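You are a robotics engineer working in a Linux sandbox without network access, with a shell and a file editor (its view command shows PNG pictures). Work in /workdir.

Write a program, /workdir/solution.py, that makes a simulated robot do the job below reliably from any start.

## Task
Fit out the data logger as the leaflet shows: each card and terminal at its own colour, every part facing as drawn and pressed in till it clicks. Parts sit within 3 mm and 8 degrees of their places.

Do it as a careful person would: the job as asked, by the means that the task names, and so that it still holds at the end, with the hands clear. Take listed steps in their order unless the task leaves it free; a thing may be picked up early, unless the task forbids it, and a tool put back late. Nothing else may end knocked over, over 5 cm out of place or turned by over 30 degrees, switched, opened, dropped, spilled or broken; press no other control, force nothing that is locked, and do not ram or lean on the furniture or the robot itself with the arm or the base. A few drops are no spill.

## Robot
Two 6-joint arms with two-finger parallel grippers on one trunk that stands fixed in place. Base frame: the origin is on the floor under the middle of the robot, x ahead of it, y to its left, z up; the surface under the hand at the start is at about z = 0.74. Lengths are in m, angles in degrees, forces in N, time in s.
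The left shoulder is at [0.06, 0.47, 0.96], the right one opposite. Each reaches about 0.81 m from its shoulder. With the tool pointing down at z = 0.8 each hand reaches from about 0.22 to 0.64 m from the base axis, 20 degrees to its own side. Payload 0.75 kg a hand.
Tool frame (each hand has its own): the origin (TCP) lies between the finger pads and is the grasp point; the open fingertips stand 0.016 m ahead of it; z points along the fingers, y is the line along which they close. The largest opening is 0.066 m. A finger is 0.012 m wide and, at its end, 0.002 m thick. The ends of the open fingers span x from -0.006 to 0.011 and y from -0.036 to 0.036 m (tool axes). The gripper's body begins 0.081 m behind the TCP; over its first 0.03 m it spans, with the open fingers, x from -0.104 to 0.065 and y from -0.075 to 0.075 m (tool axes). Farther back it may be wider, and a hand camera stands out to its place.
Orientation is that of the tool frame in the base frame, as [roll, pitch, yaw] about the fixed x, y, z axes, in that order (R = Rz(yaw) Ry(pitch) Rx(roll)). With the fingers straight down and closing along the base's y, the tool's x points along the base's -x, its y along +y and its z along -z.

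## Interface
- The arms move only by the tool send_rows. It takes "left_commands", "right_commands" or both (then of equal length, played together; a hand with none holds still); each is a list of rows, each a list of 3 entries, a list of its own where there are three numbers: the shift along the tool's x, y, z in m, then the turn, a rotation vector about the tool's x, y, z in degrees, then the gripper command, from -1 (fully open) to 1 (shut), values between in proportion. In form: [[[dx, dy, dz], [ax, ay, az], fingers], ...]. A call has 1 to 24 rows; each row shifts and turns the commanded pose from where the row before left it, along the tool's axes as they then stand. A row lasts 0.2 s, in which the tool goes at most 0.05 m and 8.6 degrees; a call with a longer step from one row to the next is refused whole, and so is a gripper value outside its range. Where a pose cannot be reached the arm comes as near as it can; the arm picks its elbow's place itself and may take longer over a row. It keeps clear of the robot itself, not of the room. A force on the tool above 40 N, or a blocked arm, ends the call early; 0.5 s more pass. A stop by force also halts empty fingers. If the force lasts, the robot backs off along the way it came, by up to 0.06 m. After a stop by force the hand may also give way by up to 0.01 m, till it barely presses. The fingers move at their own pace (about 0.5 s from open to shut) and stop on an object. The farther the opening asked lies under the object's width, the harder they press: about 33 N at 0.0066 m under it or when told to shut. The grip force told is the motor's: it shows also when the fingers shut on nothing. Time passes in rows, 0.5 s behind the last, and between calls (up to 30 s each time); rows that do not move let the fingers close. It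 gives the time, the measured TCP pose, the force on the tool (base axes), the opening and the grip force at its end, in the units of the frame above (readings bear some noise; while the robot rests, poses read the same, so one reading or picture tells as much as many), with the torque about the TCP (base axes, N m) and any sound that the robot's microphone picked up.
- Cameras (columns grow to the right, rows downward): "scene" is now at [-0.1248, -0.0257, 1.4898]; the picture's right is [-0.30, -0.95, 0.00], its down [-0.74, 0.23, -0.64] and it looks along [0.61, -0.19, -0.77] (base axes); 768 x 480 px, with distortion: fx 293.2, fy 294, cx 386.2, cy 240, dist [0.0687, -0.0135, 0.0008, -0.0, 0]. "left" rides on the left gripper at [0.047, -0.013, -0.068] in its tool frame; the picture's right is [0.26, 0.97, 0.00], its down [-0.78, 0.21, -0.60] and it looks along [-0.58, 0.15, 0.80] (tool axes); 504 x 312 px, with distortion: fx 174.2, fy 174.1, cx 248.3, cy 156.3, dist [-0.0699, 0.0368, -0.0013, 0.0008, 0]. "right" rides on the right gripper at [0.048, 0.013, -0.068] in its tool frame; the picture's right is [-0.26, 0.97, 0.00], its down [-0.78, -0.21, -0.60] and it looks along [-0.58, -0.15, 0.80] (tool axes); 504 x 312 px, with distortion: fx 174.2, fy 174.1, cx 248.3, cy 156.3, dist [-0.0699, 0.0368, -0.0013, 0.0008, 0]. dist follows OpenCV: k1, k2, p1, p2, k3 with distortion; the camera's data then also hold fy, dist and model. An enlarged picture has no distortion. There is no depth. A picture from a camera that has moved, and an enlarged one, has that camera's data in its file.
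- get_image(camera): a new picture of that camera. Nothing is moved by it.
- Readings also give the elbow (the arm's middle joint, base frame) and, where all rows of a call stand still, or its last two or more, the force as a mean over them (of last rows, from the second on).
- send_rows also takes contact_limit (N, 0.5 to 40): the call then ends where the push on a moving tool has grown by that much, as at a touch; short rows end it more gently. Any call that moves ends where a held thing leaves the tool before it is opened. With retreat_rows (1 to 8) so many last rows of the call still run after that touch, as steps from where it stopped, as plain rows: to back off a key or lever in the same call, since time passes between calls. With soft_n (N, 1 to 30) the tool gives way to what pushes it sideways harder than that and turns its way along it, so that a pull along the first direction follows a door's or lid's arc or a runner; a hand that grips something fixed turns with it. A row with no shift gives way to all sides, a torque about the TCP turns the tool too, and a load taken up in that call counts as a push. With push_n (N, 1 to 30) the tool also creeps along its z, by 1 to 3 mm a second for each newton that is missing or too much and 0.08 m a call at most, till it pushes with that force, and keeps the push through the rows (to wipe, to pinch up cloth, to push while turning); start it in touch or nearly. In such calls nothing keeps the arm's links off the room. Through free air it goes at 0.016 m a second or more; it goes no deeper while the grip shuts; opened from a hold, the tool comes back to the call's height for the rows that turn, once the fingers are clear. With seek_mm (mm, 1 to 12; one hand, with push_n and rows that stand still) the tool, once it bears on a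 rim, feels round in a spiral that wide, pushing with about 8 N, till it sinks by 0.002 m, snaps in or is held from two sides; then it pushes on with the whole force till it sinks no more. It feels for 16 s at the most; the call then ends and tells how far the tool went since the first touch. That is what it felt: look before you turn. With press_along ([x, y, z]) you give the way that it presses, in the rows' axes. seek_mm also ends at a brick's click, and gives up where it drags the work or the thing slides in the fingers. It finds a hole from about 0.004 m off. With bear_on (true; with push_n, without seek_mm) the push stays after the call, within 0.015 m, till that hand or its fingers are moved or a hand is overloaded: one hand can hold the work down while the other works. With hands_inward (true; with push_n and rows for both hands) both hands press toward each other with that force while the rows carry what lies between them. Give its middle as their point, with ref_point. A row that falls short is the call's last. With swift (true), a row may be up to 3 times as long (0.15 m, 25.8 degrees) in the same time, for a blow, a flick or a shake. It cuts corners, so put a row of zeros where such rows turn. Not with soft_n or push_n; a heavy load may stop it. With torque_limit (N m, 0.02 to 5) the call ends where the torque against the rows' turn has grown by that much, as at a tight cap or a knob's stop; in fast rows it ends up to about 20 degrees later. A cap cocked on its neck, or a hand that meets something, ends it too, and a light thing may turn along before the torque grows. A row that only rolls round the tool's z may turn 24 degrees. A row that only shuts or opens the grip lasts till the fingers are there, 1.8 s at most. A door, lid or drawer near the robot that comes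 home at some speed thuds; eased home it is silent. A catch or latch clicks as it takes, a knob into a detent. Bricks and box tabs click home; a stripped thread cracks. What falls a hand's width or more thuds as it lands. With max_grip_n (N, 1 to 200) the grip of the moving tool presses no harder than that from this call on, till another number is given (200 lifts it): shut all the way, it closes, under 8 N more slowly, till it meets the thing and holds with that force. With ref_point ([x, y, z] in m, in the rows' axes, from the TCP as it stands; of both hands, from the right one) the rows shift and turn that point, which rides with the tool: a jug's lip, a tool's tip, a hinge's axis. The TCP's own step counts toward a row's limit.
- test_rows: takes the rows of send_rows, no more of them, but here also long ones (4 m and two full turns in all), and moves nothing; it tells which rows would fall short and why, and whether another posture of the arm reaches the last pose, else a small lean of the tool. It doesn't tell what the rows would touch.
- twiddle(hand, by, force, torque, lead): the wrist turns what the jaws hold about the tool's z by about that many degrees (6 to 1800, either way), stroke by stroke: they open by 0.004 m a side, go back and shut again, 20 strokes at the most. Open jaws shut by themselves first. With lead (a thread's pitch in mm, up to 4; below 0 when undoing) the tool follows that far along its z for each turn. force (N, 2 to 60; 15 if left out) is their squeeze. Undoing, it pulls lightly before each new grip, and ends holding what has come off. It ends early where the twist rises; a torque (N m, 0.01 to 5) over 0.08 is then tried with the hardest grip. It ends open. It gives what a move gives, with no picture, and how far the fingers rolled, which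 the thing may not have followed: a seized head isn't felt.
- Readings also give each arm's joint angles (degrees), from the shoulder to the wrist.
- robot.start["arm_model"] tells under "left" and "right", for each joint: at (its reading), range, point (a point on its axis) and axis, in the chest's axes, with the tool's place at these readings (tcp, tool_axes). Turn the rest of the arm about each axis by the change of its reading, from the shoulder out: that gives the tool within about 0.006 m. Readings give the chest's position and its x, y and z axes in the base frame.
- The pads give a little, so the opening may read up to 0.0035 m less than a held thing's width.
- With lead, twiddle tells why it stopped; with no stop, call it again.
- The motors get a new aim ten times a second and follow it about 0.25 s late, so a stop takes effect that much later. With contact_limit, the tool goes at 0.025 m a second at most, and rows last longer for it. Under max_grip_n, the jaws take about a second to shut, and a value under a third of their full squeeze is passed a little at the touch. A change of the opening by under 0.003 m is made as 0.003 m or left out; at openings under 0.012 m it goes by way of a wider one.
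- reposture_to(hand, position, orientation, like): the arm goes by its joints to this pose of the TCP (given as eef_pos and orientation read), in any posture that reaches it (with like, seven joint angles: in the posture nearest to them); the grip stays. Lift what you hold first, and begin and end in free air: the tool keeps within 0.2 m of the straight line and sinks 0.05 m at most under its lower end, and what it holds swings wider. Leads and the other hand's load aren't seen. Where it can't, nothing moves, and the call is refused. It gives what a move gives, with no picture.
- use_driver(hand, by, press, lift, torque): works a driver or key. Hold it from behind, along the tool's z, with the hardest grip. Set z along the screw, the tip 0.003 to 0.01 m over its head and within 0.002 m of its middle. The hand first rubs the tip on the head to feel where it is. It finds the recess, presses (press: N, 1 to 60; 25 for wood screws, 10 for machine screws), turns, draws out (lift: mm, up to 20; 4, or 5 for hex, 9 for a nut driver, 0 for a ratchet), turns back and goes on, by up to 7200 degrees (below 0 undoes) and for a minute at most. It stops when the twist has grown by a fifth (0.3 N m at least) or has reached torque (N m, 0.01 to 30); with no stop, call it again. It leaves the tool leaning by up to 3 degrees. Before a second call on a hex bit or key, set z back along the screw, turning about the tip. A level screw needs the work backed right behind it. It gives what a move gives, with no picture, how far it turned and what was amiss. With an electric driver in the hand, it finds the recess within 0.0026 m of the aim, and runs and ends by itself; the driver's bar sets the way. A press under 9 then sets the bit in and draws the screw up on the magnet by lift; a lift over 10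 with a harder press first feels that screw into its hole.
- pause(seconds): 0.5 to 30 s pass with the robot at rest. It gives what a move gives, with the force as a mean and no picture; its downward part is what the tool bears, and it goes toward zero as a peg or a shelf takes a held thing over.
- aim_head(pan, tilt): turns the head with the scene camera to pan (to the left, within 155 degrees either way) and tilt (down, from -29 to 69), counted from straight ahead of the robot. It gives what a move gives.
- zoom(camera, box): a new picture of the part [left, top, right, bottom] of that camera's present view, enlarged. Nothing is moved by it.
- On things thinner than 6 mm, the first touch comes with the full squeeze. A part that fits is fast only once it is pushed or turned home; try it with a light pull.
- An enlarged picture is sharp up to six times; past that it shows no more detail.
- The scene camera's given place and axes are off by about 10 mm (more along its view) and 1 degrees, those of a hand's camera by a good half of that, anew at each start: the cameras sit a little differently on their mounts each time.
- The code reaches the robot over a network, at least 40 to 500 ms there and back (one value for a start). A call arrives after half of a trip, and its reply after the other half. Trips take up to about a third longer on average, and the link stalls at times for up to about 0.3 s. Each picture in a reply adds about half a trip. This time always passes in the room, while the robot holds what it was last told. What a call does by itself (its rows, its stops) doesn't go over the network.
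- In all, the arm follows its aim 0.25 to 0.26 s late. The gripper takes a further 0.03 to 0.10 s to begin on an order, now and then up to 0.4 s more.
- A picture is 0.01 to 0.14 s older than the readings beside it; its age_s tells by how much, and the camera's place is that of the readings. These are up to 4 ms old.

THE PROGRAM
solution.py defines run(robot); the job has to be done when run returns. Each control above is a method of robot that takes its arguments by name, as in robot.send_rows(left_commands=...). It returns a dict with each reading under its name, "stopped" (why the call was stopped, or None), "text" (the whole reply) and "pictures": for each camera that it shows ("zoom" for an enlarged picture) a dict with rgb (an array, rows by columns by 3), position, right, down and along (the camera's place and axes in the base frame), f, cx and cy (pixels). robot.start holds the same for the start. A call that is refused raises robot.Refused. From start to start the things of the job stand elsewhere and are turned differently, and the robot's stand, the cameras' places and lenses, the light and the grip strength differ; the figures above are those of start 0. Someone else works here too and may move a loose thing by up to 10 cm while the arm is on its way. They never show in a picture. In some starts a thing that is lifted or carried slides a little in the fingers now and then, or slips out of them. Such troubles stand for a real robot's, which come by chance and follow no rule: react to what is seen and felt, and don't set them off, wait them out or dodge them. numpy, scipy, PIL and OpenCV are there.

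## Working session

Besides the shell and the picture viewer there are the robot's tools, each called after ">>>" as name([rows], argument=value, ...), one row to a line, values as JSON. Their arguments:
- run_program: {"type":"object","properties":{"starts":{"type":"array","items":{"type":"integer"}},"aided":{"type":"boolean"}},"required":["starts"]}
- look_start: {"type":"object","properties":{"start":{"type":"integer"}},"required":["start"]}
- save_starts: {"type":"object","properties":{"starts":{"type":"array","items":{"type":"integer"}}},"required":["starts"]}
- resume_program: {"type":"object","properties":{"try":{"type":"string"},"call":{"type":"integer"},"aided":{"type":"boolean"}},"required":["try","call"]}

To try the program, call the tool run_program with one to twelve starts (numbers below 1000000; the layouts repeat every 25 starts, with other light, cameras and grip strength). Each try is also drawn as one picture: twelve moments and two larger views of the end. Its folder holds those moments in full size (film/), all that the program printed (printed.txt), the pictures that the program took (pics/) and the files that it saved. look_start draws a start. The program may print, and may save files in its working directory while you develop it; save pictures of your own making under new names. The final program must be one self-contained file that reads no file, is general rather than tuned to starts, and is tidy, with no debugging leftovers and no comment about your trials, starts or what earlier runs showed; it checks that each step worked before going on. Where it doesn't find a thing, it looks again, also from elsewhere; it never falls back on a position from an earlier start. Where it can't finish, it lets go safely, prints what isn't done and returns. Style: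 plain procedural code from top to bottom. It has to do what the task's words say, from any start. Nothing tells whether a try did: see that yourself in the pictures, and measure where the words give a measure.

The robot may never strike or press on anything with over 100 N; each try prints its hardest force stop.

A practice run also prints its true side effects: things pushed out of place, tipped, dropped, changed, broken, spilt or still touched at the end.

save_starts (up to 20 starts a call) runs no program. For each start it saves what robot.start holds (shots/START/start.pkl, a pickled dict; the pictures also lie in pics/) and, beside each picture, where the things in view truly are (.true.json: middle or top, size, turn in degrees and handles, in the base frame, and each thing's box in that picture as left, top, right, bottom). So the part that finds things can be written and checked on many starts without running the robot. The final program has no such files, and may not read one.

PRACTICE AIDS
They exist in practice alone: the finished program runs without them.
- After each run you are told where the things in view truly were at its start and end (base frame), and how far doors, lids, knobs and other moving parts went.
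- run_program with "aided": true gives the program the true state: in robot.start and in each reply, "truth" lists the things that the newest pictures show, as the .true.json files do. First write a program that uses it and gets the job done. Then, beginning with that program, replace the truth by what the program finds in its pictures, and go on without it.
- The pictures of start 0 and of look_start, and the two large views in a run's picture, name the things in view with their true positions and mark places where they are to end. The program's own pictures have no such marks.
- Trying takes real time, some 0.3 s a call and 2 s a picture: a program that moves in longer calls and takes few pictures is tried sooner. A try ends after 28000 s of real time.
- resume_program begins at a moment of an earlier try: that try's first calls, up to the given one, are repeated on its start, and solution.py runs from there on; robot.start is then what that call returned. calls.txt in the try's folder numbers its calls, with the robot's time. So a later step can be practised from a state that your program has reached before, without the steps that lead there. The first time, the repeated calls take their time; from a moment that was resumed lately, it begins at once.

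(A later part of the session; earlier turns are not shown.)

```bash
cd /workdir && sed -n 1,520p solution.py
```

```text
"""Fits out the data logger: four cards, the retainer, the radio and three terminals.

Every thing is known by its shape and is found by laying that shape's edges on the cameras' pictures. A planner
chooses the hand and the grip, and sets a part down on the way where no single grip serves. Lengths are in mm,
angles in degrees, poses are 4 x 4 matrices in the base frame.
"""
from itertools import product

import cv2
import numpy as np
from numpy.linalg import inv, norm
from scipy.spatial import cKDTree
from scipy.spatial.transform import Rotation

RANDOM = np.random.default_rng(0)


# ---------------------------------------------------------------- poses

def pose(R=np.eye(3), p=(0, 0, 0)):
    T = np.tile(np.eye(4), np.shape(R)[:-2] + (1, 1))
    T[..., :3, :3] = R
    T[..., :3, 3] = p
    return T


def shift(x=0.0, y=0.0, z=0.0):
    return pose(p=(x, y, z))


def spin(axis, angle):
    """A turn, or many, about one coordinate axis."""
    a = np.radians(angle)
    i, j = (axis + 1) % 3, (axis + 2) % 3
    T = np.tile(np.eye(4), np.shape(a) + (1, 1))
    T[..., i, i] = T[..., j, j] = np.cos(a)
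    T[..., j, i], T[..., i, j] = np.sin(a), -np.sin(a)
    return T


def turn_of(T):
    return Rotation.from_matrix(T[..., :3, :3]).as_rotvec(degrees=True)


def nudged(T, x, pivot):
    """T shifted by x[:3] and turned by x[3:] about the pivot, for one x or many."""
    R = Rotation.from_rotvec(x[..., 3:], degrees=True).as_matrix()
    return pose(R, pivot + x[..., :3] - R @ pivot) @ T


def apply(T, P):
    P = np.asarray(P, float)
    moved_points = P @ np.swapaxes(T[..., :3, :3], -1, -2)
    return moved_points + (T[..., None, :3, 3] if T.ndim > 2 and P.ndim > 1 else T[..., :3, 3])


def unit(v):
    return v / np.maximum(norm(v, axis=-1, keepdims=True), 1e-12)


def first_of(row):
    return row[0]


def doubt(sizes, axes=np.eye(4)):
    """The covariance of a shift and a turn that are uncertain by these sizes along the given axes."""
    R = np.kron(np.eye(2), axes[:3, :3])
    return R @ np.diag(np.square(sizes)) @ R.T


# ---------------------------------------------------------------- shapes

def ring(x0, x1, y0, y1, z, r=0.0):
    """A rectangle at height z, anticlockwise, with corners of radius r."""
    if r == 0:
        return np.array([[x1, y1, z], [x0, y1, z], [x0, y0, z], [x1, y0, z]], float)
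    corners = [(x1 - r, y1 - r), (x0 + r, y1 - r), (x0 + r, y0 + r), (x1 - r, y0 + r)]
    return np.array([[x + r * np.cos(a), y + r * np.sin(a), z] for k, (x, y) in enumerate(corners)
                     for a in np.radians(90 * k + np.arange(0, 91, 30))])


def circle(x, y, z, r):
    a = np.radians(np.arange(0, 360, 22.5))
    return np.c_[x + r * np.cos(a), y + r * np.sin(a), np.full(len(a), z)]


def loft(*rings):
    """A convex solid through rings of equally many corners, given from the bottom up."""
    V = np.array(rings, float)
    W = np.roll(V, -1, 1)
    side = unit(np.cross(W[1:] - V[:-1], V[1:] - W[:-1]))
    caps = unit(np.cross(V, W).sum(1)[[0, -1]]) * [[-1], [1]]
    n = V.shape[1]
    around = np.concatenate([np.tile(caps[0], (1, n, 1)), side, np.tile(caps[1], (1, n, 1))])
    edges = np.concatenate([np.stack([V, W, around[:-1], around[1:]], 2).reshape(-1, 4, 3),
                            np.stack([V[:-1], V[1:], np.roll(side, 1, 1), side], 2).reshape(-1, 4, 3)])
    normals = np.r_[side.reshape(-1, 3), caps]
    corners = V.reshape(-1, 3)
    return dict(edges=edges, sharp=(edges[:, 2] * edges[:, 3]).sum(1) < 0.8, corners=corners,
                planes=np.c_[normals, -(normals @ corners.T).max(1)])


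def box(x0, x1, y0, y1, z0, z1, r=0.0):
    return loft(ring(x0, x1, y0, y1, z0, r), ring(x0, x1, y0, y1, z1, r))


def rod(x, y, r, z0, z1):
    return loft(circle(x, y, z0, r), circle(x, y, z1, r))


def pebble(x0, x1, y0, y1, z0, z1, r):
    """A box with all its edges rounded."""
    steps = [(r - r * np.sin(a), r - r * np.cos(a)) for a in np.radians([10, 37, 63, 90])]
    levels = [(z0 + dz, e) for e, dz in steps] + [(z1 - dz, e) for e, dz in steps[::-1]]
    return loft(*[ring(x0 + e, x1 - e, y0 + e, y1 - e, z, r - e) for z, e in levels])


def line(points, normal=(0, 0, 1)):
    """A line through the points that is seen from the side of the normal and hides nothing."""
    V = np.array(points, float)
    n = np.tile(normal, (len(V) - 1, 1))
    return dict(edges=np.stack([V[:-1], V[1:], n, n], 1), sharp=np.ones(len(n), bool), corners=V, planes=None)


def mark(outline):
    """An outline drawn on a top face. Its short normal keeps it out of grazing views."""
    return line(np.r_[outline, outline[:1]], (0, 0, 0.1))


def moved(shapes, T):
    out = []
    for s in shapes:
        edges = s['edges'] @ T[:3, :3].T
        edges[:, :2] += T[:3, 3]
        planes = None if s['planes'] is None else s['planes'] @ inv(T)
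        out.append(dict(s, edges=edges, corners=apply(T, s['corners']), planes=planes))
    return out


def wall(x0, x1, y0, y1, z0, z1, cut_x, cut_y):
    """A box whose top is bevelled at x1 and at y0."""
    return loft(ring(x0, x1, y0, y1, z0), ring(x0, x1, y0, y1, z1 - cut_x - cut_y),
                ring(x0, x1 - cut_x, y0 + cut_y, y1, z1))


def pocket(x, y, hx, hy, thick, z0, z1, lead, cheek=None):
    """Walls with a lead-in round an opening of half sizes hx, hy; with cheek, the long sides are only stubs."""
    spans = [(-hx, hx)] if cheek is None else [(-hx, cheek - hx), (hx - cheek, hx)]
    walls = [wall(-hx - thick, -hx, -hy - thick, hy + thick, z0, z1, lead, 0)]
    walls += [wall(a, b, hy, hy + thick, z0, z1, 0, lead) for a, b in spans]
    return moved(walls + moved(walls, spin(2, 180)), shift(x, y))


# ---------------------------------------------------------------- the things of the job
# The chassis' frame has its origin on the jig under the middle of the chassis, x to the rear and y to the left.

TABLE = 740.0
JIG = 8.0
BOARD = 21.6
TIP = np.array([2.6, 0, 16])  # the middle of the fingertips in the tool's frame
PADS = np.array([2.6, 0, 9])  # where the fingers bear on what they hold
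SLOTS = {'power card': 62, 'processor card': 34, 'input card': 6, 'memory card': -22}
RACK = (142, 182, 222, 262)
SOCKETS = {'two way terminal': (2, 62), 'three way terminal': (3, 18), 'four way terminal': (4, -34)}
# The logarithms of red and of blue against green, beside those of the grey jig. Some shift with glare and shade.
TINTS = {'table': [(-0.27, 0.23)], 'power card': [(0.95, 0)], 'processor card': [(0.23, 0.65)],
         'input card': [(-0.68, -0.38)], 'memory card': [(0.2, -1.05), (0.2, -1.45)], 'card retainer': [(0.02, -0.04)],
         'radio module': [(-0.52, 0.5)], 'two way terminal': [(0.6, -0.75), (0.45, -0.45)],
         'three way terminal': [(-0.57, -0.54)], 'four way terminal': [(0, -0.02)]}


def fixture_shapes():
    """The jig with its rack, and the empty chassis on it."""
    shapes = [box(-128, 111.5, -300, 300, -JIG, 0, 10), box(-68, 68, -100, 100, 0, 20, 5),
              box(-65, 65, -96.5, 96.5, 20, BOARD, 4), box(-47, -37, -81, -71, BOARD, 23)]
    rim = [box(-72.5, -69.5, -104.4, 104.4, 0, 4.2), box(-69.5, 69.5, -104.4, -101.4, 0, 4.2)]
    shapes += rim + moved(rim, spin(2, 180))
    shapes += [mark(circle(x, y, BOARD, 2.4)) for x in (-59, 59) for y in (-91, 91)]
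    for y in SLOTS.values():
        shapes += [box(-29, -21, y - 8, y + 8, BOARD, 22.6)] + pocket(30, y, 15.5, 1.3, 3, BOARD, 28.6, 1.2)
        shapes += pocket(20, y, 35.25, 1.3, 4, BOARD, 51.7, 2, 4.75)
    for y in RACK:
        shapes += pocket(0, y, 35.25, 1.3, 4, 0, 22, 2, 4.75)
    for y in (86, -46):
        shapes += [rod(44, y, 5, BOARD, 82.1), loft(circle(44, y, 82.1, 2.5), circle(44, y, 88.3, 2.5),
                                                    circle(44, y, 89.3, 1.5))]
    for ways, y in SOCKETS.values():
        shapes += pocket(-50, y, 6.4, 3.75 * ways + 0.4, 2, BOARD, 29.3, 1)
    return shapes + pocket(28, -76, 15.4, 10.4, 2, BOARD, 26.8, 1)


def grips_across(axis, width, points, cost=0.0):
    """Tool poses in a part's frame that close along one of its axes with the fingertips at one of the points."""
    across = (spin(2, 90), np.eye(4), spin(0, 90))[axis]
    return [(shift(*p) @ across @ spin(1, angle) @ spin(2, flip) @ shift(*-TIP), width, cost)
            for p in points for angle in range(0, 360, 6) for flip in (0, 180)]


def resting(shapes, middle, up):
    """The pose in which a part lies on the plane z = 0 with that side up and its middle over the origin."""
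    T = pose(Rotation.align_vectors([[0, 0, 1]], [unit(np.array(up, float))])[0].as_matrix()) @ shift(*-middle)
    return shift(z=-min(apply(T, s['corners'])[:, 2].min() for s in shapes)) @ T


def make_part(name, shapes, middle, homes, depth, grips, ups, presses, catch=(0, 0, -1000)):
    """The first of the shapes has the part's colour. homes: where it may end. depth: how far it goes in. ups: the
    sides that can lie up. presses: where a finger presses it home. catch: where a push must aim not to wedge it.
    rough: the shapes by which it is looked for. twins: the turns that leave those the same, and that only its holes
    tell apart."""
    middle = np.array(middle, float)
    return dict(name=name, shapes=shapes, middle=middle, homes=homes, depth=depth, presses=presses, catch=catch,
                grips=np.array([g[0] for g in grips]), widths=np.array([g[1] for g in grips]),
                costs=np.array([g[2] for g in grips]), rests=[resting(shapes, middle, up) for up in ups],
                corners=np.concatenate([s['corners'] for s in shapes] + [[middle]]), rough=shapes, twins=[np.eye(4)],
                T=None, lodged=False, done=False, votes=[], margin=np.inf)


def make_card(name):
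    shapes = [pebble(-28, 4, -7, 7, 56, 74, 2), box(-35, 35, -0.8, 0.8, 5.4, 60), box(-5, 25, -0.8, 0.8, 0, 5.4),
              mark(ring(-25.5, 1.5, -4, 4, 74.1))]
    grips = [grip for grip in grips_across(1, 14, [(-1, 0, 62)]) if grip[0][0, 2] > 0.1]
    grips += grips_across(1, 14, [(-8, 0, 62)], 0.4) + grips_across(1, 14, [(-18, 0, 62)], 1.5)
    grips += grips_across(0, 32, [(-12, 0, 66)], 3.0)
    grips = [(G, width, cost + (G[2, 0] < 0)) for G, width, cost in grips]  # the camera sees it better from above
    return make_part(name, shapes, (-4, 0, 48), [shift(20, SLOTS[name], BOARD)], 24.7, grips,
                     [(0, 1, 0.1), (0, -1, 0.1)], [(-3, 0, 74)], (10, 0, 5))


def make_retainer():
    holes = [mark(circle(0, y, 10, 2.7)) for y in (-66, 66)]
    shapes = [box(-7, 7, -73, 73, 0, 10, 3)] + holes + moved(holes, shift(z=10) @ spin(1, 180))
    turns = [np.eye(4)] + [shift(z=5) @ spin(axis, 180) @ shift(z=-5) for axis in range(3)]
    grips = sum((grips_across(0, 14, [(0, y, 5)], (y / 45) ** 2) for y in (-66, -54, -40, -20, 0, 20, 40, 54, 66)), [])
    return make_part('card retainer', shapes, (0, 0, 5), [shift(44, 20, 82.1) @ T for T in turns], 7.2, grips,
                     [(0, 0, 1), (1, 0, 0)], [(0, 0, 10), (0, -50, 10), (0, 50, 10)])


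def make_radio():
    antenna = loft(circle(11, 0, 24.2, 2.9), circle(11, 0, 25.7, 3.9), circle(11, 0, 47, 3.9), circle(11, 0, 48.5, 2.9))
    shapes = [pebble(-18, 18, -12, 12, 7.3, 19.4, 2), box(-15, 15, -10, 10, 0, 7.3), box(-14, 4, -9, 9, 19.4, 20.4),
              rod(11, 0, 2.9, 19.4, 24.2), antenna]
    grips = grips_across(0, 36, [(0, 0, 12.5)]) + grips_across(1, 24, [(0, 0, 12.5)])
    grips += grips_across(2, 20.4, [(-6, 0, 10.2)], 1.0)
    grips += [(shift(11, 0, z) @ spin(2, a) @ G, width, cost) for z in (35, 43) for a in range(0, 180, 10)
              for G, width, cost in grips_across(0, 8, [(0, 0, 0)], 5.0) if G[2, 2] < -0.3]
    return make_part('radio module', shapes, (0, 0, 12), [shift(28, -76, BOARD)], 5.2, grips,
                     [(0, 0, 1), (0, 1, 0), (0, -1, 0), (1, 0, 0), (-1, 0, 0)], [(-4, 0, 20.4)])


def make_terminal(name):
    ways, y = SOCKETS[name]
    w = 3.75 * ways
    shapes = [loft(ring(-5.3, 5.3, 0.7 - w, w - 0.7, 0), ring(-6, 6, -w, w, 0.7), ring(-6, 6, -w, w, 20)),
              box(-4, 6, -w, w, 20, 23)]
    for s in shapes:
        real = (s['edges'][:, :2, 2] != 20).any(1) | (s['edges'][:, :2, 0] < 0).all(1)
        s.update(edges=s['edges'][real], sharp=s['sharp'][real])
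    holes = []
    for place in 7.5 * np.arange(ways) - w + 3.75:
        screw, entry = mark(circle(1, place, 23, 2.65)), mark(ring(10.8, 14.1, place - 1.5, place + 1.5, 6))
        holes += [screw] + moved([entry], spin(1, -90))
    grips = grips_across(1, 2 * w, [(0, 0, 14)]) + grips_across(0, 12, [(0, 0, 14)], 0.5)
    grips += grips_across(2, 23, [(0.5, 0, 11.5)], 0.5)
    part = make_part(name, shapes + holes, (0, 0, 11.5), [shift(-50, y, BOARD)], 7.7, grips,
                     [(0, 0, 1), (1, 0, 0), (0, 1, 0)], [(1, 0, 23)])
    turns = [spin(0, a) @ spin(2, b) for a in range(0, 360, 90 if ways == 3 else 180) for b in (0, 180)]
    return dict(part, rough=[box(-6, 6, -w, w, 0, 23)], holes=holes, twins=shift(z=11.5) @ turns @ shift(z=-11.5))


FIXTURE = fixture_shapes()
PRINT = [mark(ring(-124.2 - d, 108.2 + d, -296.5 - d, 296.5 + d, 0, 6)) for d in (-0.8, 0.8)]  # the jig's border
PRINT += [mark(circle(-117, y, 0, 3)) for y in range(-66, 67, 2)]  # and its lettering
RETAINER = make_retainer()
PARTS = [make_card(name) for name in reversed(SLOTS)] + [RETAINER, make_radio()]
PARTS += [make_terminal(name) for name in SOCKETS]
CARD_PLACES = np.array([shift(y=y) for y in RACK] + [shift(20, y, BOARD + 6) for y in SLOTS.values()])  # unclicked
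WORLD = {'chassis': None, 'scene': np.eye(4), 'clicks': 0}


def standing_shapes(but=None):
    """In the chassis' frame: the fixture and those parts that stand in it."""
    shapes = list(FIXTURE)
    for part in PARTS:
        if part is not but and part['lodged']:
            shapes += moved(part['shapes'], inv(WORLD['chassis']) @ part['T'])
    return shapes


def loose_shapes(but=None):
    return [s for part in PARTS if part is not but and part['T'] is not None and not part['lodged']
            for s in moved(part['shapes'], part['T'])]


# ---------------------------------------------------------------- laying shapes on pictures

def camera_pose(picture):
    axes = np.c_[picture['right'], picture['down'], picture['along']]
    return pose(Rotation.from_matrix(axes).as_matrix(), np.array(picture['position']) * 1000)


def tone_of(rgb):
    return cv2.GaussianBlur(np.log(rgb.astype(np.float32) + 25), (0, 0), 0.8)


def tint_of(rgb):
    tone = np.log(cv2.GaussianBlur(rgb, (0, 0), 1).astype(np.float32) + 8)
    return tone[..., [0, 2]] - tone[..., 1:2]


def flow_of(tone, grain):
    """The edges at each pixel as a vector at twice their angle, of length near 1 where they are clear."""
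    dx, dy = cv2.Sobel(tone, cv2.CV_32F, 1, 0) / 4, cv2.Sobel(tone, cv2.CV_32F, 0, 1) / 4
    xx, xy, yy = (dx * dx).sum(2), (dx * dy).sum(2), (dy * dy).sum(2)
    return (np.dstack([xx - yy, 2 * xy]) / (xx + yy + grain ** 2)[..., None]).astype(np.float32)


def make_view(camera, picture, T, cover=()):
    """An enlarged picture, taken from T with the shapes of cover in the way, made ready for finding edges."""
    rgb = np.ascontiguousarray(picture['rgb'])
    tone = tone_of(rgb)
    grain = 2.0 * np.median(norm(tone[2:] - tone[:-2], axis=2)) + 0.01
    return dict(camera=camera, rgb=rgb, tone=tone, grain=grain, flow=flow_of(tone, 2 * grain), T=T, cover=list(cover),
                f=float(picture['f']), c=np.array([picture['cx'], picture['cy']], float))


def project(view, P):
    Q = apply(inv(view['T']), P)
    return Q[..., :2] / np.maximum(Q[..., 2:], 1e-3) * view['f'] + view['c']


def inside(view, uv, margin=4):
    height, width = view['rgb'].shape[:2]
    return (uv > margin).all(-1) & (uv < [width - 1 - margin, height - 1 - margin]).all(-1)


def sample(image, uv):
    flat = uv.astype(np.float32).reshape(-1, uv.shape[-2], 2)
    out = cv2.remap(image, flat, None, cv2.INTER_LINEAR, borderMode=cv2.BORDER_REPLICATE)
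    return out.reshape(uv.shape[:-1] + image.shape[2:])


def hidden(P, eye, shapes):
    """Which of the points P lie behind or in one of the solids, seen from the eye."""
    out = np.zeros(len(P), bool)
    ray = P - eye
    length = norm(ray, axis=1)
    for s in shapes:
        if s['planes'] is None:
            continue
        low, high = s['corners'].min(0), s['corners'].max(0)
        middle = (low + high) / 2 - eye
        along = np.clip(ray @ middle / length ** 2, 0, 1)
        near = np.flatnonzero(~out & (norm(along[:, None] * ray - middle, axis=1) < norm(high - low) / 2))
        if len(near):
            a = s['planes'][:, :3] @ eye + s['planes'][:, 3] + 0.01
            b = ray[near] @ s['planes'][:, :3].T
            t = -a / np.where(np.abs(b) < 1e-9, 1e-9, b)
            out[near] = np.where(b <= -1e-9, t, 0).max(1).clip(0) < np.where(b > -1e-9, t, 1).min(1).clip(None, 1)
    return out


def edge_points(shapes, T, view, gap=5.0):
    """Points about gap pixels apart on the edges that the view shows of the shapes at T; their pixels and normals."""
    edges = np.concatenate([s['edges'] for s in shapes])
    sharp = np.concatenate([s['sharp'] for s in shapes])
    eye = apply(inv(T), view['T'][:3, 3])
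    facing = (unit(eye - edges[:, 0])[:, None] * edges[:, 2:]).sum(2)
    index = np.flatnonzero(np.where(sharp, facing.max(1) > 0.03, facing[:, 0] * facing[:, 1] < 0))
    a, b = edges[index, 0], edges[index, 1]
    steps = norm(np.cross(b - a, unit(a + b - 2 * eye)), axis=1) * view['f'] / norm((a + b) / 2 - eye, axis=1) / gap
    marks = np.arange(0.5, steps.sum())
    k = np.searchsorted(np.cumsum(steps), marks)
    part = (np.cumsum(steps)[k] - marks) / steps[k]
    P, way = a[k] + (b - a)[k] * part[:, None], unit(b - a)[k]
    uv = project(view, apply(T, P))
    keep = np.flatnonzero(inside(view, uv))
    lifted = P[keep] + 0.3 * unit(eye - P[keep])
    keep = keep[~hidden(lifted, eye, shapes) & ~hidden(apply(T, lifted), view['T'][:3, 3], view['cover'])]
    tangent = unit(project(view, apply(T, P[keep] + 0.1 * way[keep])) - uv[keep])
    return P[keep], uv[keep], tangent[:, ::-1] * [1, -1]


def find_edges(view, uv, normal, reach):
    """For each point the offsets along its normal of the steps in colour near it, and how clear they are."""
    offsets = np.arange(-reach - 2, reach + 2.1, 1.0)
    across = uv[:, None] + offsets[:, None] * normal[:, None]
    along = normal[:, None, ::-1] * [1, -1]
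    profile = sum(sample(view['tone'], across + k * along) for k in (-2, -1, 0, 1, 2)) / 5
    slope = norm(profile[:, 2:] - profile[:, :-2], axis=2)
    a, b, c = slope[:, :-2], slope[:, 1:-1], slope[:, 2:]
    peak = (b >= a) & (b > c)
    place = offsets[2:-2] + np.where(peak, 0.5 * (c - a) / np.maximum(2 * b - a - c, 1e-6), 0)
    clear = peak * b ** 3 / (b ** 3 + view['grain'] ** 3)
    return place, clear * (0.5 + 0.5 * b / (b + 4 * view['grain']))


def fit(shapes, T, views, spread, pivot, x, reaches=(6, 3)):
    """Refines the nudge x of T till the shapes' edges lie on those of the views.

    Gives the nudge, the share of the edges that were found, and the information matrix."""
    prior = inv(spread)
    score, H = 0.0, prior
    for reach in reaches:
        sets = [(view, *edge_points(shapes, nudged(T, x, pivot), view)) for view in views]
        sets = [(view, P, uv, normal, *find_edges(view, uv, normal, reach)) for view, P, uv, normal in sets
                if len(P) > 8]
        if not sets:
            return x, 0.0, prior
        for blur in np.geomspace(reach / 2, max(0.8, reach / 6), 6):
            H, g, hits = prior.copy(), -prior @ x, []
            for view, P, first, normal, place, clear in sets:
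                X = apply(nudged(T, x, pivot), P)
                uv = project(view, X)
                gaps = place - ((uv - first) * normal).sum(1)[:, None]
                pulls = clear * np.exp(-0.5 * (gaps / blur) ** 2)
                total = pulls.sum(1)
                gap, weight = (pulls * gaps).sum(1) / (total + 1e-9), total / (total + 0.15) / (3 * blur ** 2)
                depth = (X - view['T'][:3, 3]) @ view['T'][:3, 2]
                d = np.c_[normal * view['f'], -((uv - view['c']) * normal).sum(1)] @ view['T'][:3, :3].T
                J = np.c_[d, np.radians(np.cross(X - pivot - x[:3], d))] / depth[:, None]
                H += J.T @ (J * weight[:, None])
                g += J.T @ (gap * weight)
                hits.append(pulls.max(1))
            x = x + np.linalg.solve(H, g)
            score = np.concatenate(hits).mean()
    return x, score, H


def edge_hits(view, uv, normal):
    """How well the view shows an edge at each of these pixels."""
    place, clear = find_edges(view, uv, normal, 2)
    return (clear * np.exp(-0.5 * place ** 2)).max(1)


def evidence(shapes, T, view):
    """How many more of the shapes' edge points the view shows than it lacks, roughly."""
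    _, uv, normal = edge_points(shapes, T, view, 2.0)
    return (edge_hits(view, uv, normal) - 0.3).sum() if len(uv) > 7 else 0.0


def agreement(shapes, T, view):
    """How well a close view shows the shapes at T, by those edges that it would not show without them.

    The edges of their main direction count for no more than the rest."""
    _, uv, normal = edge_points(shapes, T, view, 2.0)
    shown = len(uv) / (len(edge_points(shapes, T, dict(view, cover=[]), 2.0)[0]) + 1)
    fresh = view['known'].query(np.c_[uv, 2 * doubled(normal)])[0] > 2.2
    if fresh.sum() < 25:
        return 0.0
    hits, ways = edge_hits(view, uv[fresh], normal[fresh]), doubled(normal[fresh])
    alike = ways @ ways.T > 0.7
    main = alike[alike.sum(1).argmax()]
    return np.sqrt(hits[main].sum() * hits[~main].sum() / (main.sum() + 2) / ((~main).sum() + 2)) * min(0.4 + shown, 1)


def doubled(normal):
    """Directions in the form of a view's flow, in which opposite ones are the same."""
    return np.c_[normal[:, 0] ** 2 - normal[:, 1] ** 2, 2 * normal[:, 0] * normal[:, 1]].astype(np.float32)


def locate(shapes, T, views, spread, pivot, count=4000):
    """Searches the poses near T, within the covariance spread about the pivot, for the one that the views show."""
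    sets = []
    for view in views:
        P, uv, normal = edge_points(shapes, T, view, 3.0)
        chosen = RANDOM.permutation(len(P))[:160]
        if len(P) > 8:
            sets.append((view, P[chosen], doubled(normal[chosen])))
    if not sets:
        return dict(T=T, x=np.zeros(6), score=0.0, merit=0.0, H=inv(spread))
    root = np.linalg.cholesky(spread)
    view, P, _ = sets[0]
    trial = project(view, apply(nudged(T, RANDOM.normal(size=(50, 6)) @ root.T, pivot), P))
    scatter = np.median(norm(trial - np.median(trial, 0), axis=2))
    best = np.zeros((1, 6))
    for size, keep in ((1.3, 60), (0.4, 30), (0.15, count)):
        Z = best[RANDOM.integers(len(best), size=count)] + size * RANDOM.normal(size=(count, 6))
        poses, blur = nudged(T, Z @ root.T, pivot), float(np.clip(size * scatter / 6, 1.2, 8))
        merit = sum((sample(cv2.GaussianBlur(view['flow'], (0, 0), blur), project(view, apply(poses, P))) * way)
                    .sum(2).mean(1) for view, P, way in sets)
        best = Z[np.argsort(-merit * np.exp(-0.004 * (Z ** 2).sum(1)))[:keep]]
    pixels = project(sets[0][0], apply(nudged(T, best[:400] @ root.T, pivot), sets[0][1]))
    fresh, results = np.ones(len(pixels), bool), [fit(shapes, T, views, spread, pivot, np.zeros(6))]
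    while fresh.any() and len(results) < 4:
        k = fresh.argmax()
        fresh &= norm(pixels - pixels[k], axis=2).mean(1) > 3
        results.append(fit(shapes, T, views, spread, pivot, root @ best[k]))
    merit, x, score, H = max(((r[1] - 0.002 * r[0] @ inv(spread) @ r[0], *r) for r in results), key=first_of)
    return dict(T=nudged(T, x, pivot), x=x, score=score, merit=merit, H=H)


# ---------------------------------------------------------------- the arms

SIDE = {'left': 1, 'right': -1}
LOW = np.array([-175, -104, 12, -175, 0, -175])
HIGH = np.array([175, 70, 178, 175, 126, 175])
SAG = np.array([0, -1.1, -0.45, 0, 0, 0])  # how far the command must lead each joint against its weight
STICTION = np.array([0.04, 0.6, 0.2, 0.0, 0.05, 0.0])  # and how much farther to set it going
STIFFNESS = np.array([5.5, 5.1, 4.8, 1.1, 2.3, 0.7])  # N m a degree
ARMS = {hand: dict(grip=-1.0, slack=np.zeros(6), adrift=True, held=None, error=np.zeros(9),
                   doubt=np.diag(np.square([1.5, 1.5, 2, 2.5, 2.5, 2.5, 10, 10, 5]))) for hand in SIDE}


def frames(hand, q):
    """The frames of the six joints and of the tool, for one set of joint angles or many."""
    q, s = np.asarray(q, float), SIDE[hand]
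    waist = shift(60, 470 * s, 960) @ spin(2, -s * q[..., 0])
    shoulder = waist @ spin(1, q[..., 1])
    elbow = shoulder @ shift(60, 0, 300) @ spin(1, q[..., 2])
    forearm = elbow @ shift(z=300) @ spin(2, -s * q[..., 3])
    wrist = forearm @ spin(1, q[..., 4])
    roll = wrist @ spin(2, -s * q[..., 5])
    return waist, shoulder, elbow, forearm, wrist, roll, roll @ shift(z=199.7)


def jacobian(hand, point=(0, 0, 0)):
    """The shift of a point of the tool, and the tool's turn, for each degree of each joint."""
    F, s = frames(hand, ARMS[hand]['q'] + ARMS[hand]['error'][:6]), SIDE[hand]
    axes = np.array([-s * F[k][:3, 2] if k in (0, 3, 5) else F[k][:3, 1] for k in range(6)])
    levers = np.array([apply(F[6], point) - F[k][:3, 3] for k in range(6)])
```

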